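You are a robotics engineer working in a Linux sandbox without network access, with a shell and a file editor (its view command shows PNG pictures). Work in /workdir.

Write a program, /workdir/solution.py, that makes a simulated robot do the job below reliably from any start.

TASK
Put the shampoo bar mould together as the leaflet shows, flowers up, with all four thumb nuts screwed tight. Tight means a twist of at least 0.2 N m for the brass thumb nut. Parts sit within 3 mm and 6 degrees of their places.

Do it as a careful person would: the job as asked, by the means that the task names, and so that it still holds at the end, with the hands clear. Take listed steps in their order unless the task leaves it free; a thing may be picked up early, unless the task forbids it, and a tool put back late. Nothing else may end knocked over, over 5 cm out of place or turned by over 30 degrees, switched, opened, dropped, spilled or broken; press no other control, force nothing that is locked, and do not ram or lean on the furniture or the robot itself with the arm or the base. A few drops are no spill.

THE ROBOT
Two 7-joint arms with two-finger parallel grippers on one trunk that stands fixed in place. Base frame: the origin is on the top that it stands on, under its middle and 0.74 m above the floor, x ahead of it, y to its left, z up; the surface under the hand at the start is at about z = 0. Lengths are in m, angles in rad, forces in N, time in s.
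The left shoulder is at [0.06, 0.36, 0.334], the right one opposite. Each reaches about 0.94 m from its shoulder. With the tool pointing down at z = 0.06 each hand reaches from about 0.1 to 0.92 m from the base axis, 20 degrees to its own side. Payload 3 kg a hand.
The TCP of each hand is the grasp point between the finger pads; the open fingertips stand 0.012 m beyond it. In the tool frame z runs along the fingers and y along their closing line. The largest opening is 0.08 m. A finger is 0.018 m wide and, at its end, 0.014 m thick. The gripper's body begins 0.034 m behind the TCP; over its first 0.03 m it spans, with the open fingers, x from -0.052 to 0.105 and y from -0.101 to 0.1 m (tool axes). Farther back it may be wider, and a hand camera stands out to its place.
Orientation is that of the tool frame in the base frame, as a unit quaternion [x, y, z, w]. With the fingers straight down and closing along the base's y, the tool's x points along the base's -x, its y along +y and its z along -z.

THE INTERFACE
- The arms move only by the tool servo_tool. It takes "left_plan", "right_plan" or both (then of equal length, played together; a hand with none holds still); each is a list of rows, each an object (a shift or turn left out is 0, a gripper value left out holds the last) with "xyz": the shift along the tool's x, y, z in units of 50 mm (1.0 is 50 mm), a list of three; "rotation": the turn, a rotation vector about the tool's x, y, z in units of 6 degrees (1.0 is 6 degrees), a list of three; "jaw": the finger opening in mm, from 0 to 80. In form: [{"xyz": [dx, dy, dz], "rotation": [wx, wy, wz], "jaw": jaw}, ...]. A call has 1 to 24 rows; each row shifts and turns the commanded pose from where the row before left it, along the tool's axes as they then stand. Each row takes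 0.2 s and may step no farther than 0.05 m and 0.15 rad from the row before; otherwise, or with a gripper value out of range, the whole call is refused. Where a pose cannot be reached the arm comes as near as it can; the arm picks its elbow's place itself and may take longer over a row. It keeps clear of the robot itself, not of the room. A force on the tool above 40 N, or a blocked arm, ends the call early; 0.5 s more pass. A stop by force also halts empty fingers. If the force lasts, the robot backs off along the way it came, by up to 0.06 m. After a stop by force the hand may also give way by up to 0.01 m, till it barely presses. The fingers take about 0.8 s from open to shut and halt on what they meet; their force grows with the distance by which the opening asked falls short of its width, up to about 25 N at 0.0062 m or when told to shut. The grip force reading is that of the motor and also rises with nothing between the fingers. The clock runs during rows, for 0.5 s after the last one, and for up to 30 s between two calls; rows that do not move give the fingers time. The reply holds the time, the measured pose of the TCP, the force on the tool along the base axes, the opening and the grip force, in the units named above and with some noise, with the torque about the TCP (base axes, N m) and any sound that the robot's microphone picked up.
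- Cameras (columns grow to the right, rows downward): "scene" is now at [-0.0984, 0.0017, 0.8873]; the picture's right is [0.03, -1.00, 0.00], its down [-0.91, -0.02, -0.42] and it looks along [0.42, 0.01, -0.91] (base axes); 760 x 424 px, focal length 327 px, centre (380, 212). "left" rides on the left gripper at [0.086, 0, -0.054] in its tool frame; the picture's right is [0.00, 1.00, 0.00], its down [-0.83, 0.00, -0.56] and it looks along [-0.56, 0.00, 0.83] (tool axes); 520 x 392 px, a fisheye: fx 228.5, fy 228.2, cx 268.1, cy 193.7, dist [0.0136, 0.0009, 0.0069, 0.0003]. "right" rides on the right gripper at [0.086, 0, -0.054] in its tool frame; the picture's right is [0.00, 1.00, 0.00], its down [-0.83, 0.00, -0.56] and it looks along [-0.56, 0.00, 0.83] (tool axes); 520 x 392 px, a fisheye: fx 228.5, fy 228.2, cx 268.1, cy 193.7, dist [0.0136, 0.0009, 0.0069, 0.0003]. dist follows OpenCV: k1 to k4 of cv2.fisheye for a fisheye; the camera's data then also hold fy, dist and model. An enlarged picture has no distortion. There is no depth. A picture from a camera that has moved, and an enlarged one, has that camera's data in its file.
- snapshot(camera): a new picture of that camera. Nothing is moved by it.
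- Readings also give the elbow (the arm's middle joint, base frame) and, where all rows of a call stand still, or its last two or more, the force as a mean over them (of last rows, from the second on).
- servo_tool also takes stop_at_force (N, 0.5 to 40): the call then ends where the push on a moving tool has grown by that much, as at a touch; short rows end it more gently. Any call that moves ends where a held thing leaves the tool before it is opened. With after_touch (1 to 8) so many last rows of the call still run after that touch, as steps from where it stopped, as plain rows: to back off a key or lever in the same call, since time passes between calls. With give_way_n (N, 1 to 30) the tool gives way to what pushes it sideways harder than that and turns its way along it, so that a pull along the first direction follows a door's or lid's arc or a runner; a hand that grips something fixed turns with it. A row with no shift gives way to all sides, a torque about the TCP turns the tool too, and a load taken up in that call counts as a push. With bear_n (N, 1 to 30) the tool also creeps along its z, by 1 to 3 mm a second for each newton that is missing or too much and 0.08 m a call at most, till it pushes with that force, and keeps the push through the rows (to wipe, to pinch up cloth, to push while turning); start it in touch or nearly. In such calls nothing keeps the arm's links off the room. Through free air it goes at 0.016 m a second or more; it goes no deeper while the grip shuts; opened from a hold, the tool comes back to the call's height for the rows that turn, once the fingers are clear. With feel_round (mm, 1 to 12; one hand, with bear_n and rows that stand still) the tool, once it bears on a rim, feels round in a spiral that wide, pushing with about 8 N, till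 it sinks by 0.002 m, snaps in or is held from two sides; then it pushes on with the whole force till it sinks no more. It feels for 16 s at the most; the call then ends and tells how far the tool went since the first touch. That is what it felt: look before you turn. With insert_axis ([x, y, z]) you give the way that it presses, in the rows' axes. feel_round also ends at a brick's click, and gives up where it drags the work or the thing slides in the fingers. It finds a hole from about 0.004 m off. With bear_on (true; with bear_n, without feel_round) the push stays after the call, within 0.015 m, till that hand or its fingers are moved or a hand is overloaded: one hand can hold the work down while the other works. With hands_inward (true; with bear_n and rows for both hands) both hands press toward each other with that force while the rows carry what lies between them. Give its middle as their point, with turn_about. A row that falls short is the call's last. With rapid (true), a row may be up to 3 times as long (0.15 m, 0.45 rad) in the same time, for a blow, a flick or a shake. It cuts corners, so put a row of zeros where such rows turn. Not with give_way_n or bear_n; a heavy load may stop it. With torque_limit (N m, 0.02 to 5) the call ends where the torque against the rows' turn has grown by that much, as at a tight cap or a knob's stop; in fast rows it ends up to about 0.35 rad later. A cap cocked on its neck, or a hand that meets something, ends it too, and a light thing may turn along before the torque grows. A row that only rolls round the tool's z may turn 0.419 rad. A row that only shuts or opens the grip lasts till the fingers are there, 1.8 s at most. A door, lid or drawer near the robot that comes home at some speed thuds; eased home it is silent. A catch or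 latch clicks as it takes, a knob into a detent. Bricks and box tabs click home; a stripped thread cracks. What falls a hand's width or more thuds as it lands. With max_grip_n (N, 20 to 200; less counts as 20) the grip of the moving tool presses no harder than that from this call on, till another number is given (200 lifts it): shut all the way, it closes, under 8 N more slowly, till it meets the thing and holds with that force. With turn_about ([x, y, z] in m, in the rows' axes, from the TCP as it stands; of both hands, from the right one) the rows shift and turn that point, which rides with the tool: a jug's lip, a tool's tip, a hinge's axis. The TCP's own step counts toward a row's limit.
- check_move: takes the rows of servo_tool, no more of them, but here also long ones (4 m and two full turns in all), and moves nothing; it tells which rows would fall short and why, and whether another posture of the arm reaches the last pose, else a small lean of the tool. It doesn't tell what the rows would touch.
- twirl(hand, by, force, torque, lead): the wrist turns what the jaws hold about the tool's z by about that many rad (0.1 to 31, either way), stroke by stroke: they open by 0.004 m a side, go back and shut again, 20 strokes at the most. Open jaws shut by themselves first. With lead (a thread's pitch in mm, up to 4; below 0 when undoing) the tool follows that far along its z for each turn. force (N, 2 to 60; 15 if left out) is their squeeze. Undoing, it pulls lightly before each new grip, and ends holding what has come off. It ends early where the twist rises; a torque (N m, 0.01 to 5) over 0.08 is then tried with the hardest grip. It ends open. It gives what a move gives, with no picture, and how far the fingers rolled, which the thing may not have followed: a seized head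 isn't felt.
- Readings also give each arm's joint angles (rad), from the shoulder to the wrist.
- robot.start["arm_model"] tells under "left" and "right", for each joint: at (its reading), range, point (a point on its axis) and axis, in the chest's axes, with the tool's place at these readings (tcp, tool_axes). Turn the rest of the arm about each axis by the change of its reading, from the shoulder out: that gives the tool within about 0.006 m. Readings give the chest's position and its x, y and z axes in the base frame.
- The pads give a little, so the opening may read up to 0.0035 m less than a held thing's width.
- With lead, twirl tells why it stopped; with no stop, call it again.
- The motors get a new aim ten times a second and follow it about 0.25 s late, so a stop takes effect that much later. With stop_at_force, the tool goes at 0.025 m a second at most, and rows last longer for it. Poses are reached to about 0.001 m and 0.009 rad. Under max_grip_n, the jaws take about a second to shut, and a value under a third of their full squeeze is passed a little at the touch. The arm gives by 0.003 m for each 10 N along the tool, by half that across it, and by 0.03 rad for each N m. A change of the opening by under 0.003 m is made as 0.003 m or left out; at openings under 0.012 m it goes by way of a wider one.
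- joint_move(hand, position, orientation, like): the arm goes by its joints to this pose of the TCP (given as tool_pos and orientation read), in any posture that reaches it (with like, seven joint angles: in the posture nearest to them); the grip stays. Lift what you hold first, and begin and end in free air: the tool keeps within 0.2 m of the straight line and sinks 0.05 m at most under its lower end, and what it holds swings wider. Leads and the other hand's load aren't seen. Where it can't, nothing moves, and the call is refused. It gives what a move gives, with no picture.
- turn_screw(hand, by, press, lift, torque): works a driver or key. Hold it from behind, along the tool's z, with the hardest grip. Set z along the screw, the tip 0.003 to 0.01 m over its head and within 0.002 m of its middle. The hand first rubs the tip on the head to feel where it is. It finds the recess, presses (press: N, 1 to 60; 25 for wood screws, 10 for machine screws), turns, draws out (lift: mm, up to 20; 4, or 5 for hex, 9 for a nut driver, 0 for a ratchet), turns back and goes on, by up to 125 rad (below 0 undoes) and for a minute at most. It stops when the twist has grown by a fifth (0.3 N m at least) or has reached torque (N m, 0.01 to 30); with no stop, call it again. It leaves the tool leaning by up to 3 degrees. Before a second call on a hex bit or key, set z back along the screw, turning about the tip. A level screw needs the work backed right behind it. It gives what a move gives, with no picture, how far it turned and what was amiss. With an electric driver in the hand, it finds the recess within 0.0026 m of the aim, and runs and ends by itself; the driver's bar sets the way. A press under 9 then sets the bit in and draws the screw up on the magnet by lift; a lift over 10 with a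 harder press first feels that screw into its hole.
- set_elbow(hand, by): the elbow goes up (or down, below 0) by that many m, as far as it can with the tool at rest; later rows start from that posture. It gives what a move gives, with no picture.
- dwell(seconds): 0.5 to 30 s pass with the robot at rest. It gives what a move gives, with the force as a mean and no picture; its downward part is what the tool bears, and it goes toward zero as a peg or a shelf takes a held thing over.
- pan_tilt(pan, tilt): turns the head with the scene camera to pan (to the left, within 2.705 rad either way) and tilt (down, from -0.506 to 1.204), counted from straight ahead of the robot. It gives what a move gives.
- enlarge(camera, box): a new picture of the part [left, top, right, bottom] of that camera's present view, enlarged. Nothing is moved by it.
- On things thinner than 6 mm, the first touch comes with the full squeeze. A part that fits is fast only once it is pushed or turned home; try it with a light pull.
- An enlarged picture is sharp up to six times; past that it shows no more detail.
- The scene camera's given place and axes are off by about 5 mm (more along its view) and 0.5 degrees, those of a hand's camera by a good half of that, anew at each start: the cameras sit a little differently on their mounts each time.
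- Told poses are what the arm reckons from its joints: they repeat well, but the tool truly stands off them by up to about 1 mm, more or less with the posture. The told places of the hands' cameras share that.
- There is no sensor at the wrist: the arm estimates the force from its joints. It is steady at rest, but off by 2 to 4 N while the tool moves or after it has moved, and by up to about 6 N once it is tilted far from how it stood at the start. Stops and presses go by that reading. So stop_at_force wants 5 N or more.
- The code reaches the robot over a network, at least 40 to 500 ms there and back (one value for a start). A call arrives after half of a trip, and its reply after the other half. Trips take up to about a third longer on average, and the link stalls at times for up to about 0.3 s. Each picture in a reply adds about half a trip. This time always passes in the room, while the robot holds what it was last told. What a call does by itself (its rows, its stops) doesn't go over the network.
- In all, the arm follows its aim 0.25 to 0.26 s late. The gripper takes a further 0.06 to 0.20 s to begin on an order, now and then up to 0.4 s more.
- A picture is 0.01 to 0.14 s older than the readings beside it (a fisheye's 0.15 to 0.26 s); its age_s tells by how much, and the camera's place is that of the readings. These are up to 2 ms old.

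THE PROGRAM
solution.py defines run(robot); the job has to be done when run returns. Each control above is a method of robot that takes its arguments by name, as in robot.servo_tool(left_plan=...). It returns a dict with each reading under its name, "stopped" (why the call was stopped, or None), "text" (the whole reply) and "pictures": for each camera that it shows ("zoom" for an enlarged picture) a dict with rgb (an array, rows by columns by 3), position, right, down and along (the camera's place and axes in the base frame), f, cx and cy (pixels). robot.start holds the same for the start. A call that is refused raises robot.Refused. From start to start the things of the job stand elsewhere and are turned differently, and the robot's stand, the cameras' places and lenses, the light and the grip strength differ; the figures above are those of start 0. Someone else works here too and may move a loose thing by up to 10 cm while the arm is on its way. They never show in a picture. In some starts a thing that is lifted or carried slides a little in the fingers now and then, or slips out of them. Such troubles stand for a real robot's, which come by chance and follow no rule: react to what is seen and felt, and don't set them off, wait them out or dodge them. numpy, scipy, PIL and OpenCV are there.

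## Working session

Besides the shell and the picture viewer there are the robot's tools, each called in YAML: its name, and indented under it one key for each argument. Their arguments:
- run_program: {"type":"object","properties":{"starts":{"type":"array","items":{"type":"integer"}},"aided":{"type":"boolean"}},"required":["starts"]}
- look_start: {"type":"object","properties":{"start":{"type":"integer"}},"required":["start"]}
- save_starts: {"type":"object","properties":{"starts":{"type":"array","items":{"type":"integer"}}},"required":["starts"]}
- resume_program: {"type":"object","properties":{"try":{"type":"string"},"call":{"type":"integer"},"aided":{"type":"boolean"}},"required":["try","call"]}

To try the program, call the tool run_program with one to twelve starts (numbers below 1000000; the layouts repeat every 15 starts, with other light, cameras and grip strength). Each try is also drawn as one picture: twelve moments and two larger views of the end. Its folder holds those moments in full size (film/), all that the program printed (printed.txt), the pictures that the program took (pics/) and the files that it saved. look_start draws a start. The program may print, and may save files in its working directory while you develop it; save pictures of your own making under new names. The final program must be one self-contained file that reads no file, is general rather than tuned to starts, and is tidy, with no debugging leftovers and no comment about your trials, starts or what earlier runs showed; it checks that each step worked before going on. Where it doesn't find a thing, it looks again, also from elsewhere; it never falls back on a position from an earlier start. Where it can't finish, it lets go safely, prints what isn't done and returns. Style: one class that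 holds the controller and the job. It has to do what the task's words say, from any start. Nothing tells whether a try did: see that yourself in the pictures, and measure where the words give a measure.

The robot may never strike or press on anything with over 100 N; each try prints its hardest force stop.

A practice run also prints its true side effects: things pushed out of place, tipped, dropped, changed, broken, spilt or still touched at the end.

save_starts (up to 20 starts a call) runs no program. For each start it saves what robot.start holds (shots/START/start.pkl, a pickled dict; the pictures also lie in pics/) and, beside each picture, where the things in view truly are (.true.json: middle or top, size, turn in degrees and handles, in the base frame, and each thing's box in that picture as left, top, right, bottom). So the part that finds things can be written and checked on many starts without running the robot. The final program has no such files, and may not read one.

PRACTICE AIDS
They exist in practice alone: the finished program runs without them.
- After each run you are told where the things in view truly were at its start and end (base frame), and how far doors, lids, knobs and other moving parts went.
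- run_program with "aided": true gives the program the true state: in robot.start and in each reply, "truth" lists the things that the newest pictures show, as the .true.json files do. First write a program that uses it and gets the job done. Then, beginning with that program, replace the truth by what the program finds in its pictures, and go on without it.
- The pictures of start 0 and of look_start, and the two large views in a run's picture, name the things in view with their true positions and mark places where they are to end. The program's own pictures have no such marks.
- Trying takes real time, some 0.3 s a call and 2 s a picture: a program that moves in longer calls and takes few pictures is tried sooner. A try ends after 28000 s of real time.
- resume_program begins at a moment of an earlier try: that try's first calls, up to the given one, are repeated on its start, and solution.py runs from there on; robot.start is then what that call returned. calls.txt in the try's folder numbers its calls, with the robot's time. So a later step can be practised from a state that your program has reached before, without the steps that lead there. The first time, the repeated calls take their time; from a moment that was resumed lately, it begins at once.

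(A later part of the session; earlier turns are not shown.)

```bash
cd /workdir; cat src/m_job.py
```

```text
# ---------------------------------------------------------------- the controller and the job

TRAVEL_HEIGHT = 0.21
HOVER = 0.06
TIGHT = 0.35
ATTEMPTS = 4


class MouldAssembler:
    """Moves the arms, keeps track of the parts and does the leaflet's steps in their order.

    A step that goes wrong raises RuntimeError; the hand then lets go, the bench is surveyed
    anew and the step is planned again from what is seen.
    """

    def __init__(self, robot):
        self.robot, self.reading = robot, robot.start
        self.arms = {hand: make_arm(robot.start, hand) for hand in HANDS}
        self.working = None
        self.held = None
        self.room = None
        self.base = None
        self.loose = []
        self.filled = []
        self.refused = []

    # ------------------------------------------------------------ moving

    def call(self, control, **arguments):
        try:
            reply = getattr(self.robot, control)(**arguments)
        except self.robot.Refused as refusal:
            raise RuntimeError(f"{control} was refused: {refusal}") from refusal
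        if "left_tool_pos" in reply:
            self.reading = reply
        return reply

    def tool(self, hand):
        turn = Rotation.from_quat(self.reading[hand + "_orientation"]).as_matrix()
        return pose_of(turn.T, self.reading[hand + "_tool_pos"])

    def opening(self, hand):
        return self.reading[hand + "_grip_width"]

    def angles(self, hand):
        return np.array(self.reading[hand + "_joint angles"])

    def slide(self, hand, target, step=0.04, rest=0, jaw=None, **options):
        """Move in a straight line, then stand for some rows. Tells whether nothing stopped it.

        The rows count from the pose last commanded, so that the servo's errors don't add up.
        """
        arm = self.arms[hand]
        start, move = arm.aim, inverse(arm.aim) @ target
        shift, turn = move[:3, 3], Rotation.from_matrix(move[:3, :3]).as_rotvec()
        count = min(int(max(np.linalg.norm(shift) / step, np.linalg.norm(turn) / 0.12)) + 1, 24 - rest)
        rows = [{"xyz": (Rotation.from_rotvec(-turn * index / count).apply(shift)
                         / count / 0.05).tolist(), "rotation": (turn / count / (6 * DEG)).tolist()}
                for index in range(count)] + [{"xyz": [0, 0, 0]} for _ in range(rest)]
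        if jaw is not None:
            rows[0]["jaw"] = float(min(jaw, WIDE_OPEN) / MM)
        stopped = self.call("servo_tool", **{hand + "_plan": rows}, **options)["stopped"]
        if stopped:
            done = (inverse(start) @ self.tool(hand))[:3, 3] @ shift / (shift @ shift + 1e-12)
            target = nudged(start, done * np.r_[shift, turn], start[:3, :3], start[:3, 3])
        arrived = np.linalg.norm((self.tool(hand) - target)[:3, 3]) < 5 * MM
        arm.aim = target if arrived else self.tool(hand)
        return arrived and not stopped

    def reach(self, hand, target, **options):
        """Slide to a pose that has to be reached."""
        if not self.slide(hand, target, **options):
            self.refused.append((hand, target))
            raise RuntimeError("the hand was held up on its way")

    def set_jaws(self, hand, opening):
        self.call("servo_tool", **{hand + "_plan": [{"jaw": float(min(opening, WIDE_OPEN) / MM)}]})

    def overhead(self, hand, tool):
        """A pose at travelling height over this one, moved away from the shoulder if need be."""
        arm = self.arms[hand]
        outward = unit((tool[:3, 3] - arm.points[1]) * [1, 1, 0])
        rise = max(TRAVEL_HEIGHT - tool[2, 3], 0) * UP
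        poses = (shifted(tool, rise + out * outward) for out in (0, 0.02, 0.04, 0.07, 0.1, -0.03))
        return next((pose for pose in poses if posture(arm, pose) is not None), None)

    def swing(self, hand, target):
        """Go by the joints through free air, by way of the bench's middle where that is clearer."""
        arm, obstacles = self.arms[hand], self.obstacles(hand)
        load = joined([PALM, fingers(self.opening(hand))]
                      + ([placed(SHAPES[self.held.kind].boxes, self.held.pose)] if self.held else []))
        start, end = self.angles(hand), posture(arm, target)
        if end is None:
            raise RuntimeError("a pose is out of reach")
        middle = posture(arm, frame([0.33, 0, 0.3], -arm.side * 50 * DEG) @ DOWNWARD)
        middle[6] = (start[6] + end[6]) / 2

        def room(route):
            return min(gap(placed(load, forward(arm, angles)[0]), obstacles)
                       for first, last in zip([start] + route, route)
                       for angles in np.linspace(first, last, 10)[1:-1])

        for angles in max([[end], [middle, end]], key=room):
            pose = target if angles is end else forward(arm, angles)[0]
            reply = self.call("joint_move", hand=hand, position=pose[:3, 3].tolist(),
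                              orientation=Rotation.from_matrix(pose[:3, :3]).as_quat().tolist(),
                              like=angles.tolist())
            arm.aim = self.tool(hand) if reply["stopped"] else pose
            if reply["stopped"]:
                raise RuntimeError("the arm was held up on its way")

    def rise(self, hand):
        aim = self.arms[hand].aim
        if aim[2, 3] < TRAVEL_HEIGHT - 0.02:
            above = self.overhead(hand, aim)
            self.reach(hand, shifted(aim, 0.08 * UP) if above is None else above, step=0.045)

    def park(self, hand):
        if np.linalg.norm((self.tool(hand) - self.arms[hand].rest)[:3, 3]) > 0.02:
            self.rise(hand)
            self.swing(hand, self.arms[hand].rest)

    def travel(self, hand, target):
        """Bring the hand over the target at travelling height, with the other arm out of the way."""
        above = self.overhead(hand, target)
        if above is None:
            raise RuntimeError("a pose is out of reach")
        self.park(other(hand))
        self.working = hand
        self.rise(hand)
        self.swing(hand, above)

    # ------------------------------------------------------------ what is where

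    def mould(self):
        """The base and what is fitted to it, as (shape, pose on the base)."""
        return [(SHAPES["base"], np.eye(4))] + [(SHAPES[seat.kind], seat.pose) for seat in self.filled]

    def mould_boxes(self):
        if self.base is None:
            return joined([])
        return joined(placed(form.boxes, self.base @ at) for form, at in self.mould())

    def loose_boxes(self, without=None):
        return joined(placed(SHAPES[part.kind].boxes, part.pose)
                      for part in self.loose if part is not without)

    def held_boxes(self, tool):
        return placed(SHAPES[self.held.kind].boxes, tool @ self.held.pose) if self.held else joined([])

    def obstacles(self, hand, without=None):
        """What stands in this hand's way once the other arm is parked; the bench is left out."""
        idle = self.arms[other(hand)]
        return joined([HEAD_POST, idle.pedestal, limbs(idle, posture(idle, idle.rest)),
                       self.mould_boxes(), self.loose_boxes(without)]
                      + ([self.room.fixtures] if self.room else []))

    # ------------------------------------------------------------ looking

    def look(self, hand, at=None):
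        """A view from a hand's camera, enlarged round some boxes if they are given."""
        arm = self.arms[hand]
        if at is None:
            view = make_view(self.call("snapshot", camera=hand)["pictures"][hand])
        else:
            lens = changed(arm.lens, pose=self.tool(hand) @ arm.camera)
            view = self.enlarge(hand, lens, corners(at).reshape(-1, 3))
        view.tool = self.tool(hand)
        view.tool[:3, :3] = view.pose[:3, :3] @ arm.camera[:3, :3].T
        view.pose = view.tool @ arm.camera @ arm.mount
        view.screens = placed(joined([fingers(self.opening(hand)), PALM[:2]]), view.tool, MM)
        return view

    def enlarge(self, camera, lens, points):
        pixels = project(lens, points)
        low = np.clip(pixels.min(0), 0, lens.size - 40)
        high = np.clip(pixels.max(0), low + 40, lens.size)
        box = [int(value) for value in (*low, *high)]
        return make_view(self.call("enlarge", camera=camera, box=box)["pictures"]["zoom"])

    def calibrate(self, hand):
        """Learn how the hand's camera sits on its mount from views of the base at several turns."""
        arm, views = self.arms[hand], []
        arm.mount = np.eye(4)
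        offset = (self.base[:3, 3] - arm.points[1]) * [1, 1, 0]
        place = arm.points[1] * [1, 1, 0] + unit(offset) * max(np.linalg.norm(offset), 0.34)
        for turn in (-130, -40, 50):
            yaw = np.arctan2(offset[1], offset[0]) + arm.side * turn * DEG
            self.travel(hand, frame(place + TRAVEL_HEIGHT * UP, yaw) @ DOWNWARD)
            views.append(self.look(hand, placed(SHAPES["base"].boxes, self.base, 0.02)))
        screens = [self.loose_boxes()]
        rough = fit(views, self.mould(), self.base, spread(8, 0.5, 0.2, 2), screens)
        found = fit_mount(views, self.mould(), on_mat(rough.pose), screens)
        if found.agreement < 0.7 or found.support < 0.5:
            raise RuntimeError("the base isn't seen as it should be")
        arm.mount, self.base = found.mount, found.pose

    def measure_base(self, view, doubt):
        found = fit([view], self.mould(), on_mat(self.base), spread(doubt, 0.5, 0.1, doubt / 4),
                    [self.loose_boxes(), self.held_boxes(view.tool)], rough=doubt > 1)
        if found.support < 0.5:
            raise RuntimeError("the base isn't where it was")
        self.base = found.pose

    def measure_loose(self, view, part):
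        """Correct the pose of a part that lies about. Tells whether it was seen there."""
        found = fit([view], [(SHAPES[part.kind], np.eye(4))], part.pose, spread(4, 0.4, 0.4, 2),
                    [self.loose_boxes(part), self.mould_boxes(), self.room.holders])
        if found.support > 0.5 and found.amount > 10:
            part.pose = found.pose
        return found.support > 0.5 and found.amount > 10

    def measure_held(self, view):
        """Find how the part now sits between the fingers."""
        doubt = np.array([3 * MM, 0.4 * MM, 2 * MM, 0.4 * DEG, 2 * DEG, 0.4 * DEG])
        found = fit([view], [(SHAPES[self.held.kind], np.eye(4))], view.tool @ self.held.pose,
                    doubt, [self.mould_boxes()], view.tool[:3, :3])
        if found.support < 0.4:
            raise RuntimeError(f"the {self.held.kind} isn't seen in the hand")
        self.held.pose = inverse(view.tool) @ found.pose

    # ------------------------------------------------------------ planning

    def hand_room(self, tool, opening, obstacles):
        """The least distance between the hand and the obstacles; below 0 if it meets the bench."""
        boxes = joined([placed(fingers(opening), tool), placed(PALM, tool, 1.5 * MM)])
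        return gap(boxes, obstacles, 0.008) if gap(boxes, self.room.bench, 0.002) > MM else -1.0

    def approach(self, hand, tool, way, kind, obstacles):
        """How the hand can come to a pose and leave it along a way, and at what cost, or None."""
        arm, width = self.arms[hand], SHAPES[kind].size[1]
        openings = [max(width + 2 * play * MM, 12 * MM) for play in (2.5, 4.5, 7)]
        near = joined([obstacles, arm.pedestal])
        if self.hand_room(tool, openings[0], near) < 0.7 * MM or any(
                hand == tried and np.abs(tool - pose)[:3, :3].max() < 0.2
                and np.abs(tool - pose)[:3, 3].max() < 0.01 for tried, pose in self.refused):
            return None
        hover = shifted(tool, HOVER * way)
        postures = [posture(arm, tool)]
        above = None if postures[0] is None else self.overhead(hand, hover)
        if above is None:
            return None
        postures += [posture(arm, hover), posture(arm, above)]
        if postures[1] is None:
            return None
        room, opening = max((min(self.hand_room(tool, opening, near), (opening - width) / 2), opening)
                            for opening in openings)
        elbow_room = min(gap(joined([limbs(arm, angles), placed(PALM[-2:], pose)]), obstacles, 0.05)
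                         for angles, pose in zip(postures, (tool, hover, above)))
        if min(elbow_room, self.hand_room(shifted(tool, 0.02 * way), opening, near),
               self.hand_room(hover, opening + 8 * MM, near),
               self.hand_room(above, opening, near)) < 0.7 * MM:
            return None
        _, _, swivel, bend, twist, _, _ = postures[0]
        strain = abs(swivel) + abs(twist) + 2 * max(bend - 2.85, 1.1 - bend, 0)
        return Record(tool=tool, way=way, opening=opening, hover=hover,
                      cost=0.6 * (7 - room / MM) + 0.12 * (50 - elbow_room / MM) + strain)

    def pick_up(self, hand, part, grip, obstacles):
        pinch = apply(part.pose, grip.pose[:3, 3])
        tool = nudged(part.pose @ grip.pose, np.r_[0, 0, 0, grip.roll, 0, 0], part.pose[:3, :3], pinch)
        on_base = np.all(np.abs(apply(inverse(self.base), pinch)[:2]) < SHAPES["base"].size[:2] / 2)
        return self.approach(hand, tool, UP if on_base else -tool[:3, 2], part.kind, obstacles)

    def set_down(self, hand, kind, goal, hold, obstacles, drop=0.0):
        """The approach that brings a part to the goal, given the tool's pose in the part."""
        for height in np.arange(0, drop + 0.1 * MM, 0.5 * MM):
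            tool = shifted(goal @ hold, height * UP)
            if gap(placed(fingers(SHAPES[kind].size[1] + 5 * MM), tool), obstacles, 2 * MM) > MM:
                found = self.approach(hand, tool, UP, kind, obstacles)
                return found and changed(found, height=height, cost=found.cost + height / MM / 3)
        return None

    def picks(self, part, ways):
        """The hands and grips that can take the part, the plainest grip first."""
        obstacles = {hand: self.obstacles(hand, part) for hand in HANDS}
        for grip, hand in itertools.product(ways, HANDS):
            pick = self.pick_up(hand, part, grip, obstacles[hand])
            if pick:
                yield Record(hand=hand, part=part, grip=grip, pick=pick, obstacles=obstacles[hand],
                             cost=grip.cost + pick.cost + 0.5 * (hand != self.working))

    def plan(self, picks, goals, drop=0.0):
        """The best of the picks for taking their part to one of the goal poses, or None."""
        best = None
        for start in picks:
            if best and start.grip.cost >= best.cost:
                break
            for goal in goals:
                put = (not best or start.cost < best.cost) and self.set_down(
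                    start.hand, start.part.kind, goal, start.grip.pose, start.obstacles, drop)
                if put and (not best or start.cost + put.cost < best.cost):
                    best = changed(start, put=put, goal=goal, cost=start.cost + put.cost)
        return best

    def plan_fitting(self, part, seat):
        nut = seat.kind == "thumb nut"
        goals = [self.base @ seat.pose @ frame(yaw=turn * DEG)
                 for turn in range(0, 360, 90 if nut else 180)]
        ways = [grip for grip in grips(part.kind)
                if abs(grip.offset) < 45 * MM and not (nut and grip.pitch)]
        return self.plan(self.picks(part, ways), goals, seat.drop)

    def plan_staging(self, part, picks, seat):
        """A move that sets the part down on a free spot, from where it can be fitted."""
        form, taken = SHAPES[part.kind], self.obstacles("left", part)
        spots = [frame(place, turn * DEG) for place in self.room.spots for turn in (0, 45, 90, 135)]
        rooms = [(gap(placed(form.boxes, spot), taken, 0.06), spot) for spot in spots
                 if picks and self.room.carries(placed(form.boxes, spot))]
        for room, spot in sorted(rooms, key=lambda pair: 0.05 * abs(pair[1][1, 3]) - pair[0])[:20]:
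            plan = room > 0.02 and self.plan(picks, [spot, spot @ frame(yaw=np.pi)])
            if plan:
                lying, part.pose = part.pose, spot
                onward, part.pose = self.plan_fitting(part, seat), lying
                if onward:
                    return plan
        return None

    # ------------------------------------------------------------ handling

    def holding(self, hand):
        width = SHAPES[self.held.kind].size[1]
        return max(width - 4.5 * MM, 0.5 * MM) < self.opening(hand) < width + 2 * MM

    def check_grip(self, hand):
        if not self.holding(hand):
            raise RuntimeError(f"the {self.held.kind} isn't in the fingers")

    def take(self, plan):
        """Look at the part from close by, grip it and lift it."""
        hand, part, pick = plan.hand, plan.part, plan.pick
        self.travel(hand, pick.hover)
        self.reach(hand, pick.hover, jaw=pick.opening + 8 * MM, rest=1)
        view = self.look(hand, placed(SHAPES[part.kind].boxes, part.pose, 0.025))
        if not self.measure_loose(view, part):
            raise RuntimeError(f"the {part.kind} isn't where it was")
        pick = self.pick_up(hand, part, plan.grip, self.obstacles(hand, part))
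        if not pick:
            raise RuntimeError(f"there is no room to grip the {part.kind}")
        near = shifted(pick.tool, 0.025 * pick.way)
        self.reach(hand, near, step=0.015, jaw=pick.opening)
        self.reach(hand, pick.tool, step=0.005, stop_at_force=8)
        self.loose = [lying for lying in self.loose if lying is not part]
        self.held = Record(kind=part.kind, hand=hand, pose=inverse(plan.grip.pose))
        self.set_jaws(hand, 0)
        self.check_grip(hand)
        self.reach(hand, shifted(pick.tool, 0.015 * pick.way), step=0.005, stop_at_force=15)
        self.reach(hand, pick.hover)
        self.check_grip(hand)

    def release(self, hand, opening):
        self.set_jaws(hand, opening)
        self.held = None
        self.reach(hand, shifted(self.arms[hand].aim, HOVER * UP), step=0.025, rest=1)

    def stage(self, plan):
        """Set the part down on the free spot that the plan names."""
        hand, kind = plan.hand, plan.part.kind
        self.travel(hand, plan.put.hover)
        self.reach(hand, shifted(plan.put.tool, 0.04 * UP), rest=1)
        self.check_grip(hand)
        self.measure_held(self.look(hand))
        tool = plan.goal @ inverse(self.held.pose)
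        self.reach(hand, shifted(tool, 0.012 * UP), step=0.02)
        self.slide(hand, shifted(tool, -0.5 * MM * UP), step=0.004, stop_at_force=6)
        self.release(hand, plan.put.opening)
        self.loose.append(Record(kind=kind, pose=plan.goal))

    def aim_at(self, hand, seat, goal, doubt):
        """Look at the base and the held part. Gives the approach that takes the part home."""
        self.check_grip(hand)
        view = self.look(hand)
        self.measure_base(view, doubt)
        self.measure_held(view)
        put = self.set_down(hand, seat.kind, self.base @ goal, inverse(self.held.pose),
                            self.obstacles(hand), seat.drop)
        if not put:
            raise RuntimeError(f"the {seat.kind} can't be fitted as it is held")
        return changed(put, ready=shifted(put.tool, (seat.entry - put.height + 7 * MM) * UP))

    def line_up(self, hand, seat, goal, put):
        """Hold the part just over its guides, looking again until it needs no correction."""
        for _ in range(3):
            self.reach(hand, put.ready, rest=1)
            put = self.aim_at(hand, seat, goal, 1)
            if apart(put.ready, self.arms[hand].aim, 0.1) < 2.5 * MM:
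                break
        self.reach(hand, shifted(put.ready, -3 * MM * UP))
        return put

    def insert(self, plan, seat):
        """Lower the part into its seat, let go and check that it sits there."""
        hand, goal = plan.hand, inverse(self.base) @ plan.goal
        self.travel(hand, shifted(plan.put.tool, seat.entry * UP))
        put = self.aim_at(hand, seat, goal, 4)
        for _ in range(4):
            put = self.line_up(hand, seat, goal, put)
            home = put.tool if put.height else shifted(put.tool, -MM * UP)
            self.slide(hand, home, step=0.005, stop_at_force=9)
            put = self.aim_at(hand, seat, goal, 1)
            if apart(put.tool @ self.held.pose, self.tool(hand) @ self.held.pose, 0.08) < 2.5 * MM:
                break
            self.slide(hand, shifted(self.arms[hand].aim, (put.ready - self.tool(hand))[2, 3] * UP),
                       step=0.01)
        else:
            raise RuntimeError(f"the {seat.kind} doesn't go in")
        self.release(hand, put.opening)
        view = self.look(hand)
        self.measure_base(view, 1)
        found = fit([view], [(SHAPES[seat.kind], np.eye(4))], self.base @ seat.pose,
                    spread(1.5, 3, 2, 1), [self.mould_boxes()])
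        self.filled.append(seat)

    def screw_on(self, plan, seat):
        hand, goal = plan.hand, inverse(self.base) @ plan.goal
        self.travel(hand, shifted(plan.put.tool, seat.entry * UP))
        put = self.line_up(hand, seat, goal, self.aim_at(hand, seat, goal, 4))
        self.slide(hand, put.tool, step=0.002, stop_at_force=5)
        for _ in range(6):
            reply = self.call("twirl", hand=hand, by=31, force=15, torque=TIGHT, lead=1)
            self.arms[hand].aim = self.tool(hand)
            self.look(hand)
            if reply["stopped"] or self.tool(hand)[2, 3] < put.tool[2, 3] - 0.002:
                break
        self.release(hand, put.opening)
        self.measure_base(self.look(hand), 2)
        self.filled.append(seat)

    # ------------------------------------------------------------ the job

    def fill(self, seat):
        """Fit a part to the seat, or make a move that prepares for it."""
        parts = [part for part in self.loose if part.kind == seat.kind]
        plans = [plan for plan in (self.plan_fitting(part, seat) for part in parts) if plan]
        if plans:
            plan = min(plans, key=lambda plan: plan.cost)
            self.take(plan)
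            (self.screw_on if seat.kind == "thumb nut" else self.insert)(plan, seat)
            return
        for part in parts:
            picks = sorted(self.picks(part, grips(part.kind)), key=lambda pick: pick.cost)[:12]
            plan = self.plan_staging(part, picks, seat)
            if plan:
                self.take(plan)
                self.stage(plan)
                return
        raise RuntimeError(f"no {seat.kind} is found that can be taken")

    def recover(self, seat):
        """Set down what is still in the fingers, clear the hand and survey the bench anew."""
        hand = self.working
        if self.held and self.holding(hand):
            self.rise(hand)
            part = Record(kind=self.held.kind, pose=np.eye(4))
            pick = Record(hand=hand, part=part, cost=0, obstacles=self.obstacles(hand),
                          grip=Record(pose=inverse(self.held.pose), cost=0))
            plan = self.plan_staging(part, [pick], seat)
            if plan:
                self.stage(plan)
        if self.held:
            self.release(hand, max(self.opening(hand), SHAPES[self.held.kind].size[1]) + 8 * MM)
        self.park(hand)
        self.survey()

    def work(self):
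        for hand in HANDS:
            self.park(hand)
        self.survey()
        for hand in HANDS:
            self.calibrate(hand)
        for seat in SEATS:
            for _ in range(ATTEMPTS):
                try:
                    self.fill(seat)
                except RuntimeError:
                    self.recover(seat)
                if any(seat is done for done in self.filled):
                    break
            else:
                return
        self.park(self.working)


def run(robot):
    MouldAssembler(robot).work()
```

```bash
cd /workdir; cat src/y_log.py src/z_aided.py show.py plantest.py dev.py t1.py; ls runs/013_start0 | head -20; ls runs/013_start0 | wc -l; du -sh runs; df -h /workdir
```

```text
# ================================================================ development only
import pickle, traceback, time as _time, sys
np.set_printoptions(precision=1, suppress=True, linewidth=220)
LOG = open("log.txt", "w")
def log(*a):
    print(*a, file=LOG, flush=True)
def six(T): return np.r_[T[:3, 3] * 1000, np.degrees(Rotation.from_matrix(T[:3, :3]).as_euler("ZYX"))]
NAMES = {"mould base": "base", "brass thumb nut": "thumb nut"}
COUNT = Record(calls=0, views=0, fits=[], truth=None)
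_make_view, _fit = make_view, fit
def make_view(picture):
    view = _make_view(picture)
    view.number = COUNT.views = COUNT.views + 1
    pickle.dump({**{k: v for k, v in picture.items() if k != "rgb"}, "jpg": cv2.imencode(".png", np.asarray(picture["rgb"]))[1], "truth": COUNT.truth}, open("v%03d.pkl" % view.number, "wb"))
    return view
def kind_of(form): return next((k for k, v in SHAPES.items() if v is form), "?")
def fit(views, members, pose, doubt, screens=(), axes=np.eye(3), rough=True):
    r = _fit(views, members, pose, doubt, screens, axes, rough)
    if sys._getframe(1).f_code.co_name in QUIET: return r
    kind = kind_of(members[0][0])
    COUNT.fits.append(dict(views=[(v.number, v.pose, v.screens) for v in views], members=[(kind_of(f), a) for f, a in members], pose=pose, doubt=doubt, screens=list(screens), axes=axes, rough=rough, result=r.pose))
    d = np.r_[axes.T @ (r.pose[:3, 3] - pose[:3, 3]) * 1000, np.degrees(axes.T @ turn_between(pose, r.pose))]
    t = ""
    c = apply(r.pose, members[0][0].middle)
    th = [x for x in COUNT.truth or () if NAMES.get(x["name"], x["name"]) == kind]
    if th:
        x = min(th, key=lambda x: np.linalg.norm(c - x["centre"]))
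        t = "truth-est %s yaw %.1f tilt %s" % ((x["centre"] - c) * 1000, wrap(x["yaw"] - heading(r.pose) / DEG, 180), x["tilt"])
    log("    fit#%d v%s %s %s d %s sup %.2f n %.0f" % (len(COUNT.fits) - 1, [v.number for v in views], kind, six(r.pose), d, r.support, r.amount), t)
    return r
QUIET = set()

class Logged(MouldAssembler):
    def call(self, control, **a):
        try:
            r = super().call(control, **a)
        except RuntimeError as e:
            log("  REFUSED", e); raise
        COUNT.calls += 1
        if r.get("truth") is not None and r.get("pictures"): COUNT.truth = r["truth"]
        h = a.get("hand") or next((h for h in HANDS if h + "_plan" in a), None)
        if h:
            extra = {k: v for k, v in a.items() if k not in ("hand", "position", "orientation", "like") and "plan" not in k}
            t = r["text"]
            log("  %d %.1fs %s %s %s w %.1f F %s T %s %s %s" % (COUNT.calls, r["time"], control[:5], h[0], six(self.tool(h) @ DOWNWARD), self.opening(h) * 1000, np.array(r[h + "_contact_force"]), np.round(r[h + "_wrist_torque"], 2).tolist(), extra or "", "STOP " + r["stopped"][:150] if r["stopped"] else ""))
            odd = [l for l in t.split("\n") if l and not l.startswith(("left_", "right_", "time", "chest", "head", "truth", "right joints", "left joints", "hardest", "stops so", "stopped in"))]
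            if odd: log("      |", " / ".join(odd)[:600])
        return r
    def take(self, plan):
        log("TAKE", plan.part.kind, six(plan.part.pose), plan.hand, "grip", six(plan.grip.pose @ DOWNWARD), "roll %.0f cost %.1f open %.0f/%.0f drop %.1f" % (plan.grip.roll / DEG, plan.cost, plan.pick.opening / MM, plan.put.opening / MM, plan.put.height / MM))
        super().take(plan)
    def fill(self, seat):
        t = _time.time()
        try:
            super().fill(seat)
        except RuntimeError as e:
            log("MISHAP", e, [(x["name"], x["centre"], x["yaw"], x["tilt"]) for x in COUNT.truth or () if NAMES.get(x["name"], x["name"]) == seat.kind]); print("mishap at call", COUNT.calls, e); raise
        finally:
            pickle.dump(COUNT.fits, open("fits.pkl", "wb"))
            log("FILL", seat.kind, "filled", len(self.filled), "real %.0f s" % (_time.time() - t))
    def calibrate(self, hand):
        super().calibrate(hand)
        log("MOUNT", hand, six(self.arms[hand].mount), six(self.base))

def run(robot):
    job = Job(robot)
    try:
        job.work()
    except Exception:
        print(traceback.format_exc()[-700:])
    print("filled", len(job.filled), "calls", COUNT.calls, "views", COUNT.views, "time", job.reading["time"])
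    pickle.dump(COUNT.fits, open("fits.pkl", "wb"))

class Job(Logged):
    def survey(self):
        truth = self.call("snapshot", camera="scene")["truth"]
        self.loose = []
        for t in truth:
            kind = NAMES.get(t["name"], t["name"])
            if kind not in SHAPES: continue
            pose = frame([*t["centre"][:2], t["foot_top_z"][0]], t["yaw"] * DEG)
            if kind == "base":
                self.base = pose; self.base[2, 3] = 0.0082
            else:
                self.loose.append(Record(kind=kind, pose=pose))
        for seat in self.filled:
            at = (self.base @ seat.pose)[:3, 3]
            self.loose = [p for p in self.loose if not (p.kind == seat.kind and np.linalg.norm(p.pose[:3, 3] - at) < 0.005)]
        if self.room is None:
            d = next(p for p in self.loose if p.kind == "long divider")
            s = frame((d.pose[:3, 3] - [0.493, 0.11, 0]) * [1, 1, 0])
            mat = placed(blocks([(200, 520, -290, 510, 0, 8.2)]), s)
            leaflet = placed(blocks([(0, 305, -215, 215, -20, 0)]), s @ frame([0.529, 0.11, 0], 0, -60 * DEG))
            holders = joined(placed(blocks([(-45, 45, -10, 10, 0, 10)]), p.pose) for p in self.loose if "divider" in p.kind)
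            def carries(boxes):
                c = apply(inverse(s), corners(boxes).reshape(-1, 3))
                return c[:, 0].min() > 0.205 and c[:, 0].max() < 0.5 and c[:, 1].min() > -0.285 and c[:, 1].max() < 0.5
            self.room = Record(bench=joined([mat, blocks([(-500, 1000, -1000, 1000, -50, 0)])]), holders=holders,
                               fixtures=joined([leaflet, holders, blocks([(-500, 1000, -600, -535, 0, 1000)])]), carries=carries,
                               spots=[apply(s, [x, y, 0.0082]) for x in np.arange(0.23, 0.5, 0.04) for y in np.arange(-0.26, 0.5, 0.04)])
# show.py run fitnumbers... : draws fits
from dev import *
import sys
def load(run,n):
    p=pickle.load(open(f'{run}/v{n:03d}.pkl','rb')); p['rgb']=cv2.imdecode(p['jpg'],1); return p
def getfit(run,k):
    f=pickle.load(open(run+'/fits.pkl','rb'))[k]
    views=[]
    for n,pose,sc in f['views']:
        v=make_view(load(run,n)); v.tool=v.pose.copy(); v.pose=pose; v.screens=sc; views.append(v)
    return f,views,[(SHAPES[k],a) for k,a in f['members']]
if __name__=='__main__':
    run=glob.glob('/workdir/runs/%03d_*'%int(sys.argv[1]))[0]; ims=[]
    for a in sys.argv[2:]:
        im=None
        for k in a.split('+'):
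            f,views,mem=getfit(run,int(k))
            im=draw(views[0],[(s,f['result']@at) for s,at in mem],f['screens'],scale=float(os.environ.get('S',1.5)),img=im)
        ims.append(im)
    grid(ims,int(os.environ.get('C',2)))
# offline: plan the whole job from the true layout
import sys,os,json,time,pickle
os.chdir('/workdir/tmp')
src=''.join(open(f).read() for f in sorted(__import__('glob').glob('/workdir/src/[a-z]_*.py')))
exec(compile(src,'main','exec'))
for n in sys.argv[1:]:
    st=pickle.load(open(f'/workdir/shots/{n}/start.pkl','rb'))
    truth=json.load(open(f'/workdir/shots/{n}/pics/000_scene.true.json'))['things']
    job=Job(Record(start=st)); job.call=lambda *a,**k:{'truth':truth}
    job.survey(); out=[]; T=time.time()
    for seat in SEATS:
        for k in range(3):
            parts=[p for p in job.loose if p.kind==seat.kind]
            plans=[p for p in (job.plan_fitting(p,seat) for p in parts) if p]
            if plans:
                plan=min(plans,key=lambda p:p.cost); job.loose=[p for p in job.loose if p is not plan.part]; job.filled.append(seat); tag=''
            else:
                plan=next(filter(None,(job.plan_staging(p,sorted(job.picks(p, grips(p.kind)), key=lambda pick: pick.cost)[:12],seat) for p in parts)),None)
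                if not plan: out.append('NONE '+seat.kind+str([six(p.pose)[:2] for p in parts])); job.filled.append(seat); break
                tag='STAGE%s->%s'%(six(plan.part.pose)[:2].round(),six(plan.goal)[:2].round()); plan.part.pose=plan.goal
            job.working=plan.hand; g=plan.grip
            out.append('%s%s%s%s%s:%.1f'%(tag,plan.hand[0],'o%.0f'%(g.offset/MM) if g.offset else '','p%.0f'%(g.pitch/DEG) if g.pitch else '','r%.0f'%(g.roll/DEG) if g.roll else '',plan.cost))
            if not tag: break
    print(n,' '.join(out),'%.1fs'%(time.time()-T))
import glob,pickle,json,os,time
import numpy as np
np.set_printoptions(precision=2,suppress=True,linewidth=200)
src=''.join(open(f).read() for f in sorted(glob.glob('/workdir/src/[a-x]_*.py')))
exec(compile(src,'main','exec'))
def draw(view,members,screens=(),scale=1,g=1.4,img=None):
    im=(255*(np.clip(view.rgb,0,255)/255.)**(1/g)).astype(np.uint8)[...,::-1] if img is None else img
    im=cv2.resize(im,None,fx=scale,fy=scale,interpolation=cv2.INTER_CUBIC) if img is None else im
    e=visible_edges(view,members,joined(screens)); off,sure=nearest_edges(view,e,2.5)
    for p,o,s in zip(e.pixels,off,sure):
        c=(0,255,0) if (abs(o)<1.2 and s>0.4) else (255,0,255)
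        cv2.circle(im,tuple(((p+.5)*scale-.5).round().astype(int).tolist()),0 if scale<2 else 1,c,-1)
    return im
def grid(ims,cols,name='/workdir/tmp/m.png'):
    H=max(i.shape[0] for i in ims);W=max(i.shape[1] for i in ims)
    M=np.zeros((H*((len(ims)+cols-1)//cols),W*cols,3),np.uint8)
    for k,i in enumerate(ims): M[k//cols*H:k//cols*H+i.shape[0],k%cols*W:k%cols*W+i.shape[1]]=i
    cv2.imwrite(name,M)
def six(T): return np.r_[T[:3,3]*1000,np.degrees(Rotation.from_matrix(T[:3,:3]).as_euler('ZYX'))]
from show import *
import sys
run=sys.argv[1]
for n in range(int(sys.argv[2]),int(sys.argv[3])+1):
    try: p=pickle.load(open(f'{run}/v{n:03d}.pkl','rb'))
    except Exception: break
    print(n,[(t['name'][-3:],t['foot_top_z'],t['yaw'],t['tilt']) for t in p['truth'] if t['name'] in('clamp bar','brass thumb nut') and t['centre'][2]>0.06], set(k for t in p['truth'] for k in t)-{'name','centre','size','yaw','tilt','foot_top_z','box'} or '')
calls.txt
film
film.png
fits.pkl
log.txt
pics
printed.txt
solution.py
v001.pkl
v002.pkl
v003.pkl
v004.pkl
v005.pkl
v006.pkl
v007.pkl
v008.pkl
v009.pkl
v010.pkl
v011.pkl
v012.pkl
92
565M	runs
Filesystem      Size  Used Avail Use% Mounted on
/dev/vda        252G  2.0G   80G   3% /
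```

```bash
cd /workdir; sed -n 1,95p runs/013_start0/log.txt | cut -c1-210
```

```text
  1 2.1s joint l [420.  410.5 594.4   9.8  -0.2  -0. ] w 80.1 F [ 0.1  0.  -1. ] T [0.21, 0.04, 0.1]  
  2 4.2s joint r [ 420.1 -410.1  594.4   -9.8   -0.1    0.1] w 80.1 F [ 0.1 -2.2 -0.7] T [0.29, 0.21, 0.03]  
  4 8.7s joint l [ 306.7  103.8  209.7 -176.    -0.2   -0.2] w 80.1 F [0.9 0.6 0.7] T [0.0, 0.02, -0.01]  
  6 12.2s joint l [306.9 103.9 209.9 -86.    0.    0. ] w 80.1 F [-0.4  0.9 -0.4] T [-0.11, -0.2, -0.05]  
  8 15.7s joint l [306.9 104.  209.6   4.    0.3   0.2] w 80.1 F [-0.7 -0.2 -0.5] T [0.04, -0.06, -0.07]  
    fit#0 v[1, 2, 3] base [309.1 103.3   8.8 166.5  -0.1  -0.1] d [ 2.1 -0.7  0.6  0.2  0.1 -0.5] sup 0.59 n 1045 truth-est [-2.1  0.7 34.4] yaw 0.5 tilt 0
    fit#1 v[1] base [309.1 102.8   9.2 166.6  -0.    0.2] d [-0.1 -0.4  1.  -0.2  0.1  0.1] sup 0.88 n 392 truth-est [-2.1  1.1 34.1] yaw 0.4 tilt 0
    fit#2 v[2] base [307.9 106.1   9.3 166.5   0.1  -0.1] d [-1.2  2.8  1.1  0.1 -0.2  0. ] sup 0.86 n 272 truth-est [-0.9 -2.1 34. ] yaw 0.5 tilt 0
    fit#3 v[3] base [304.7 104.9   9.2 166.5  -0.   -0.1] d [-4.5  1.7  1.   0.2 -0.   0. ] sup 0.85 n 394 truth-est [ 2.3 -0.9 34. ] yaw 0.5 tilt 0
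MOUNT left [-0.3  1.4  2.1 -0.1 -0.2  0. ] [306.8 103.9   8.2 166.5  -0.   -0. ]
  10 19.0s joint l [419.9 410.4 594.5   9.9   0.    0. ] w 80.1 F [-0.2 -0.1 -0.7] T [0.03, -0.02, 0.01]  
  11 23.1s joint r [ 306.9  104.   209.6 -167.9    0.2    0.3] w 80.1 F [-1.2 -1.2 -0.4] T [0.33, -0.09, -0.02]  
  13 26.7s joint r [307.3 103.7 209.6 101.8  -0.1  -0.3] w 80.1 F [-2.1  0.4  0. ] T [-0.01, -0.19, -0.01]  
  15 30.2s joint r [307.1 103.7 209.7  11.9  -0.2   0.1] w 80.1 F [-1.2 -0.4  0.4] T [0.17, -0.16, -0.05]  
    fit#4 v[4, 5, 6] base [304.3 103.7   8.3 166.    0.3  -0.2] d [-2.5 -0.2  0.1  0.1 -0.3 -0.5] sup 0.49 n 826 truth-est [ 2.7  0.3 35. ] yaw 1.0 tilt 0
    fit#5 v[4] base [309.5 102.2   8.8 166.3  -0.   -0.1] d [ 5.2 -1.5  0.6  0.1  0.   0.3] sup 0.86 n 285 truth-est [-2.5  1.8 34.4] yaw 0.7 tilt 0
    fit#6 v[5] base [305.3 101.3   8.9 166.4   0.1   0.1] d [ 1.  -2.4  0.7 -0.1 -0.1  0.4] sup 0.86 n 267 truth-est [ 1.7  2.7 34.4] yaw 0.6 tilt 0
    fit#7 v[6] base [304.5 105.6   8.5 166.4  -0.    0. ] d [ 0.2  1.9  0.3 -0.   0.   0.4] sup 0.87 n 287 truth-est [ 2.5 -1.6 34.7] yaw 0.6 tilt 0
MOUNT right [-2.4  1.3  1.5  0.1  0.  -0. ] [307.  103.8   8.2 166.3  -0.    0. ]
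TAKE flower plate [428. -70.   8.   0.   0.   0.] right grip [ 0.  0. 17.  0.  0.  0.] roll 0 cost 5.2 open 62/62 drop 0.0
  17 35.9s joint r [427.5 -69.3 209.6   0.1   0.2   0. ] w 80.1 F [ 0.1 -2.3  0.7] T [0.4, 0.06, 0.01]  
  18 38.4s servo r [427.9 -69.5  85.3   0.1   0.2   0. ] w 70.0 F [-0.6 -1.   0.9] T [0.06, 0.05, 0.08]  
    fit#8 v[7] flower plate [427.5 -70.4   8.5  -0.3   0.1   0.1] d [-0.5 -0.4  0.5  0.1  0.1 -0.3] sup 0.98 n 208 truth-est [ 0.5  0.4 -0.3] yaw 0.3 tilt 0
  20 40.3s servo r [428.1 -70.5  50.6  -0.5   0.3  -0. ] w 62.0 F [0.5 0.4 0.7] T [0.0, 0.12, 0.13]  
  21 42.3s servo r [427.8 -70.   26.1  -0.5   0.3  -0. ] w 62.0 F [-0.3 -1.2  1.2] T [0.16, 0.09, 0.18] {'stop_at_force': 8} 
  22 44.0s servo r [427.7 -70.1  26.2  -0.5   0.3  -0.1] w 47.5 F [-0.8 -1.4  2.9] T [0.24, 0.3, 0.19]  
  23 45.6s servo r [427.4 -70.9  41.1  -0.5   0.3  -0.1] w 47.5 F [-0.9 -1.6 -0.8] T [0.17, -0.15, -0.24] {'stop_at_force': 15} 
  24 46.8s servo r [427.3 -70.9  85.6  -0.5   0.1  -0. ] w 47.5 F [-1.4 -1.7 -1.3] T [0.36, -0.14, -0.01]  
  25 48.2s servo r [428.1 -70.7 209.9  -0.5   0.1   0.1] w 47.5 F [-2.2 -1.4 -1. ] T [0.29, -0.09, -0.04]  
  26 50.1s joint r [312.4 130.4 210.1 -13.6  -0.1   0.4] w 47.5 F [ 0.2 -2.   0.5] T [0.32, -0.01, -0.08]  
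    fit#9 v[8] base [306.6 103.6   7.8 166.2   0.   -0. ] d [-0.4 -0.3 -0.4  0.  -0.  -0.1] sup 0.81 n 203 truth-est [ 0.4  0.4 35.4] yaw 0.8 tilt 0
    fit#10 v[8] flower plate [311.4 130.1 192.4 -13.6  -0.4   0.2] d [ 0.9 -0.6  0.7  0.  -0.3  0.1] sup 0.83 n 178 truth-est [ 1.6  0.9 -0.2] yaw 0.6 tilt 0
  28 52.4s servo r [313.8 130.1  62.  -13.6   0.3  -0. ] w 47.5 F [-0.9  1.2  0. ] T [-0.1, 0.0, 0.08]  
    fit#11 v[9] base [306.5 104.1   7.9 166.3   0.1  -0. ] d [-0.1  0.5 -0.3 -0.  -0.1  0.2] sup 0.90 n 201 truth-est [ 0.5 -0.1 35.4] yaw 0.7 tilt 0
    fit#12 v[9] flower plate [313.1 129.6  44.3 -13.6   0.2  -0.1] d [-0.5 -0.  -0.  -0.   0.1 -0. ] sup 0.86 n 180 truth-est [ 0.8  0.4 -0.1] yaw 0.6 tilt 0
  30 53.8s servo r [313.8 131.1  59.2 -13.6   0.4  -0.2] w 47.5 F [-0.1 -0.2  0.6] T [0.13, 0.04, 0.06]  
  31 55.5s servo r [313.6 130.5  46.  -13.6   0.5  -0.1] w 47.5 F [-0.6 -0.7  1. ] T [0.1, -0.14, 0.09] {'stop_at_force': 9} STOP stopped in row 3 (right hand): the force on the tool changed by as much as was a
    fit#13 v[10] base [306.3 103.7   8.  166.3   0.1  -0. ] d [-0.2 -0.4 -0.2 -0.  -0.1 -0. ] sup 0.90 n 188 truth-est [ 0.7  0.3 35.2] yaw 0.7 tilt 0
    fit#14 v[10] flower plate [313.  130.   28.4 -13.6  -0.   -0.1] d [-0.1  0.  -0.1  0.  -0.2  0. ] sup 0.86 n 181 truth-est [ 1.   1.  -0.2] yaw 0.6 tilt 0
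  33 57.3s servo r [313.6 130.5  45.9 -13.6   0.5  -0.1] w 61.6 F [-0.6 -0.5  1.7] T [0.08, -0.15, 0.09]  
  34 58.8s servo r [313.3 130.6 106.2 -13.6   0.5  -0.1] w 61.6 F [-0.5 -1.  -0.1] T [0.23, 0.05, -0.1]  
    fit#15 v[11] base [306.6 103.6   7.7 166.3   0.1  -0.1] d [ 0.3 -0.1 -0.5  0.1 -0.1  0. ] sup 0.82 n 372 truth-est [ 0.5  0.4 35.5] yaw 0.7 tilt 0
    fit#16 v[11] flower plate [312.9 130.2  28.5 166.3  -0.2  -0.5] d [-0.   0.4  1.2  0.5  0.2  0. ] sup 0.91 n 171 truth-est [ 1.1  0.8 -0.3] yaw 0.7 tilt 0
FILL flower plate filled 1 real 128 s
TAKE flower plate [ 428. -148.    8.    0.    0.    0.] left grip [  0.   0.  17. 180.   0.   0.] roll 0 cost 11.7 open 53/53 drop 6.0
  36 63.5s servo r [313.2 130.9 210.1 -13.6   0.3  -0. ] w 61.6 F [ 0.5 -1.2 -0.4] T [0.14, 0.09, -0.12]  
  37 66.6s joint r [ 419.8 -410.3  594.5  -10.1    0.     0. ] w 61.6 F [-0.9 -0.8  1.3] T [0.27, 0.07, -0.09]  
  38 70.6s joint l [ 427.7 -148.2  209.3  179.9   -0.1    0.1] w 80.1 F [0.3 0.  0. ] T [0.14, 0.04, 0.04]  
  39 72.4s servo l [ 428.2 -147.6   84.6  180.    -0.1    0.2] w 60.9 F [-0.3 -0.6 -0.5] T [0.05, -0.1, 0.0]  
    fit#17 v[12] flower plate [ 428.4 -147.7    8.8   -0.1   -0.2   -0. ] d [ 0.4  0.3  0.8 -0.  -0.2 -0.1] sup 0.97 n 205 truth-est [-0.4 -0.3 -0.6] yaw 0.1 tilt 0
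  41 74.3s servo l [ 427.9 -147.7   51.   179.9    0.3   -0. ] w 53.0 F [-0.5 -1.  -0.4] T [0.06, -0.19, 0.11]  
  42 76.2s servo l [ 428.3 -147.8   25.5  179.9    0.3   -0. ] w 53.0 F [0.6 0.6 1.2] T [-0.05, 0.06, 0.14] {'stop_at_force': 8} 
  43 78.0s servo l [ 428.1 -148.1   26.   179.9    0.3   -0. ] w 47.5 F [1.1 0.5 1.3] T [-0.06, 0.08, 0.06]  
  44 79.6s servo l [ 427.8 -148.    41.   179.9    0.3   -0. ] w 47.5 F [ 0.2  0.3 -2.3] T [0.04, 0.1, -0.02] {'stop_at_force': 15} 
  45 81.0s servo l [ 428.1 -147.6   86.   179.9    0.3   -0. ] w 47.5 F [ 1.7 -1.3 -1.8] T [0.19, 0.09, -0.03]  
  46 82.3s servo l [ 427.8 -147.1  210.2  179.9    0.3   -0. ] w 47.5 F [ 0.3 -0.2 -1.7] T [0.11, 0.04, 0.0]  
  47 87.2s joint l [300.3  77.  209.8 -13.9   0.2  -0. ] w 47.5 F [ 0.1  0.4 -1.2] T [0.07, -0.16, 0.12]  
    fit#18 v[13] base [307.  103.9   8.2 166.5   0.    0. ] d [ 0.4  0.3 -0.  -0.  -0.   0.2] sup 0.81 n 223 truth-est [ 0.   0.1 35.1] yaw 0.5 tilt 0
    fit#19 v[13] flower plate [300.   76.8 192.5 166.1   0.1   0.1] d [ 0.2 -0.3  0.3  0.  -0.3  0. ] sup 0.82 n 193 truth-est [ 0.   0.2 -0.3] yaw -0.1 tilt 0
  49 89.5s servo l [300.7  78.2  61.5 -13.6   0.1  -0.1] w 47.5 F [-0.1 -0.6 -2.2] T [0.02, -0.1, 0.0]  
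    fit#20 v[14] base [307.2 104.2   8.5 166.5   0.    0.2] d [ 0.2  0.4  0.3 -0.2  0.  -0. ] sup 0.80 n 266 truth-est [-0.2 -0.3 34.8] yaw 0.5 tilt 0
    fit#21 v[14] flower plate [299.7  78.1  44.4 166.5   0.3   0. ] d [ 0.7  0.  -0.2 -0.1 -0.1 -0. ] sup 0.72 n 183 truth-est [ 1.3 -0.1 -0.2] yaw 0.5 tilt 0
  51 91.0s servo l [302.   78.3  59.5 -13.4   0.1  -0. ] w 47.5 F [-0.2 -0.5 -1.2] T [-0.09, 0.08, 0.04]  
  52 92.2s servo l [301.4  78.1  51.4 -13.6   0.1  -0.1] w 47.5 F [ 0.4 -1.1 -0.6] T [0.1, -0.05, 0.09] {'stop_at_force': 9} 
    fit#22 v[15] base [307.3 104.3   8.8 166.5  -0.    0.1] d [ 0.1  0.   0.6 -0.1  0.  -0. ] sup 0.86 n 292 truth-est [-0.3 -0.3 34.4] yaw 0.5 tilt 0
    fit#23 v[15] flower plate [301.   77.9  34.3 166.5   0.1  -0. ] d [-0.6  0.   0.  -0.1  0.2 -0. ] sup 0.87 n 203 truth-est [-0.   0.1 -1.1] yaw 0.5 tilt 0
  54 94.3s servo l [301.5  78.2  51.4 -13.4   0.6  -0.2] w 52.6 F [ 0.7 -0.5  0.5] T [0.03, 0.01, 0.05]  
  55 95.9s servo l [301.9  77.9 111.2 -13.6   0.4  -0.3] w 52.6 F [ 0.3 -0.4 -2.1] T [0.08, 0.09, -0.07]  
    fit#24 v[16] base [307.2 104.    8.7 166.5  -0.    0.1] d [-0.1 -0.3  0.5 -0.1  0.   0.1] sup 0.83 n 491 truth-est [-0.2 -0.  34.6] yaw 0.5 tilt 0
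    fit#25 v[16] flower plate [300.8  77.8  29.2 166.5  -0.4  -0.5] d [-0.2  0.   1.   0.7  0.2 -0. ] sup 0.93 n 171 truth-est [ 0.2  0.3 -1. ] yaw 0.5 tilt 0
FILL flower plate filled 2 real 149 s
TAKE short wall [368. 372.   8.   0.   0.   0.] right grip [  0.   0.  51. 180.   0.   0.] roll 0 cost 3.1 open 26/26 drop 0.0
  57 99.0s servo l [301.7  78.1 210.2 -13.7   0.3  -0.3] w 52.6 F [ 0.1  0.8 -0.2] T [-0.09, -0.08, 0.09]  
  58 101.6s joint l [420.  411.1 594.7  10.    0.   -0.1] w 52.6 F [ 0.6  0.6 -1.3] T [-0.02, 0.04, -0.07]  
  59 105.3s joint r [ 367.1  371.9  209.5 -179.8    0.2    0.2] w 61.6 F [ 0.1 -0.6  0.4] T [0.18, 0.03, 0.06]  
  60 106.8s servo r [ 368.   371.8  119.6 -179.9    0.2    0.1] w 33.7 F [-0.6 -2.1  0.6] T [0.19, 0.01, 0.04]  
    fit#26 v[17] short wall [368.4 372.4   7.9  -0.3  -0.1   0.1] d [ 0.4  0.4 -0.1  0.1 -0.1 -0.3] sup 0.78 n 232 truth-est [-0.3 -0.4  0.6] yaw 0.3 tilt 0
  62 108.8s servo r [368.1 372.4  84.2 179.7   0.1  -0.1] w 25.5 F [-1.5  0.4  0. ] T [0.09, -0.1, 0.06]  
  63 110.9s servo r [368.3 372.3  59.3 179.7   0.1  -0. ] w 25.5 F [-1.5 -0.6  0.9] T [0.09, -0.09, 0.08] {'stop_at_force': 8} 
  64 112.2s servo r [368.3 372.4  59.4 179.7   0.1  -0.1] w 11.7 F [-1.4 -0.4  1.3] T [0.1, -0.11, 0.08]  
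  65 113.8s servo r [368.  372.3  74.2 179.7   0.1  -0. ] w 11.7 F [-0.9  0.3 -1.8] T [0.03, 0.08, -0.23] {'stop_at_force': 15} 
  66 115.0s servo r [368.1 372.3 118.3 179.7   0.1  -0. ] w 11.7 F [ 0.8 -0.8  0. ] T [0.15, 0.1, 0.03]  
  67 116.4s servo r [368.3 371.8 210.2 179.7   0.1  -0. ] w 11.7 F [-2.2  0.  -1.2] T [0.11, -0.19, -0.06]  
  68 119.7s joint r [390.1  84.  210.4  76.6   0.2  -0. ] w 11.7 F [0.9 0.2 0.2] T [0.18, 0.25, -0.01]  
    fit#27 v[18] base [307.2 104.    8.7 166.4   0.    0. ] d [-0.1  0.   0.5 -0.  -0.  -0.2] sup 0.88 n 422 truth-est [-0.2 -0.1 34.6] yaw 0.6 tilt 0
    fit#28 v[18] short wall [ 390.5   84.2  158.3 -103.6    0.3   -0.5] d [-0.6 -0.3  1.1 -0.5 -0.6  0.2] sup 0.75 n 158 truth-est [-0.6 -0.   1.2] yaw 0.6 tilt 1
  70 121.9s servo r [388.9  84.4  97.4  76.7   0.4  -0.4] w 11.7 F [0.6 0.  0.3] T [-0.06, 0.06, 0.01]  
    fit#29 v[19] base [307.4 104.1   8.9 166.3   0.1  -0. ] d [ 0.2  0.1  0.7 -0.  -0.1 -0.1] sup 0.90 n 563 truth-est [-0.4 -0.1 34.4] yaw 0.7 tilt 0
    fit#30 v[19] short wall [ 389.3   84.4   45.4 -103.5    0.1   -0.3] d [ 0.1  0.2 -0.1 -0.2  0.1 -0.1] sup 0.71 n 154 truth-est [-0.5 -0.3  1.1] yaw 0.5 tilt 0
  72 123.3s servo r [388.8  84.3  94.2  76.8   0.4  -0.9] w 11.7 F [ 0.  -0.8  1.1] T [0.11, 0.01, 0.09]  
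  73 124.8s servo r [389.2  84.9  89.1  76.8   0.3  -0.8] w 11.7 F [-0.6 -1.9  1. ] T [0.25, -0.08, 0.03] {'stop_at_force': 9} STOP stopped in row 3 (right hand): the force on the tool changed by as much as was
    fit#31 v[20] base [307.4 104.1   8.7 166.3   0.1  -0. ] d [ 0.1 -0.   0.5 -0.  -0.1 -0. ] sup 0.87 n 558 truth-est [-0.4 -0.1 34.6] yaw 0.7 tilt 0
    fit#32 v[20] short wall [ 390.1   85.1   37.  -103.5    0.5    0.1] d [-0.3  0.1  0.1 -0.1 -0.4  0. ] sup 0.66 n 151 truth-est [-1.   0.1  1.5] yaw 0.5 tilt 0
  75 126.3s servo r [389.   84.2  97.4  76.7   0.5  -0.8] w 11.7 F [ 1.2 -0.9 -0.4] T [0.13, 0.08, -0.09]  
  76 127.5s servo r [389.1  84.4  97.1  76.8   0.8  -1. ] w 11.7 F [ 0.8 -1.   0.1] T [0.09, 0.03, -0.08]  
```

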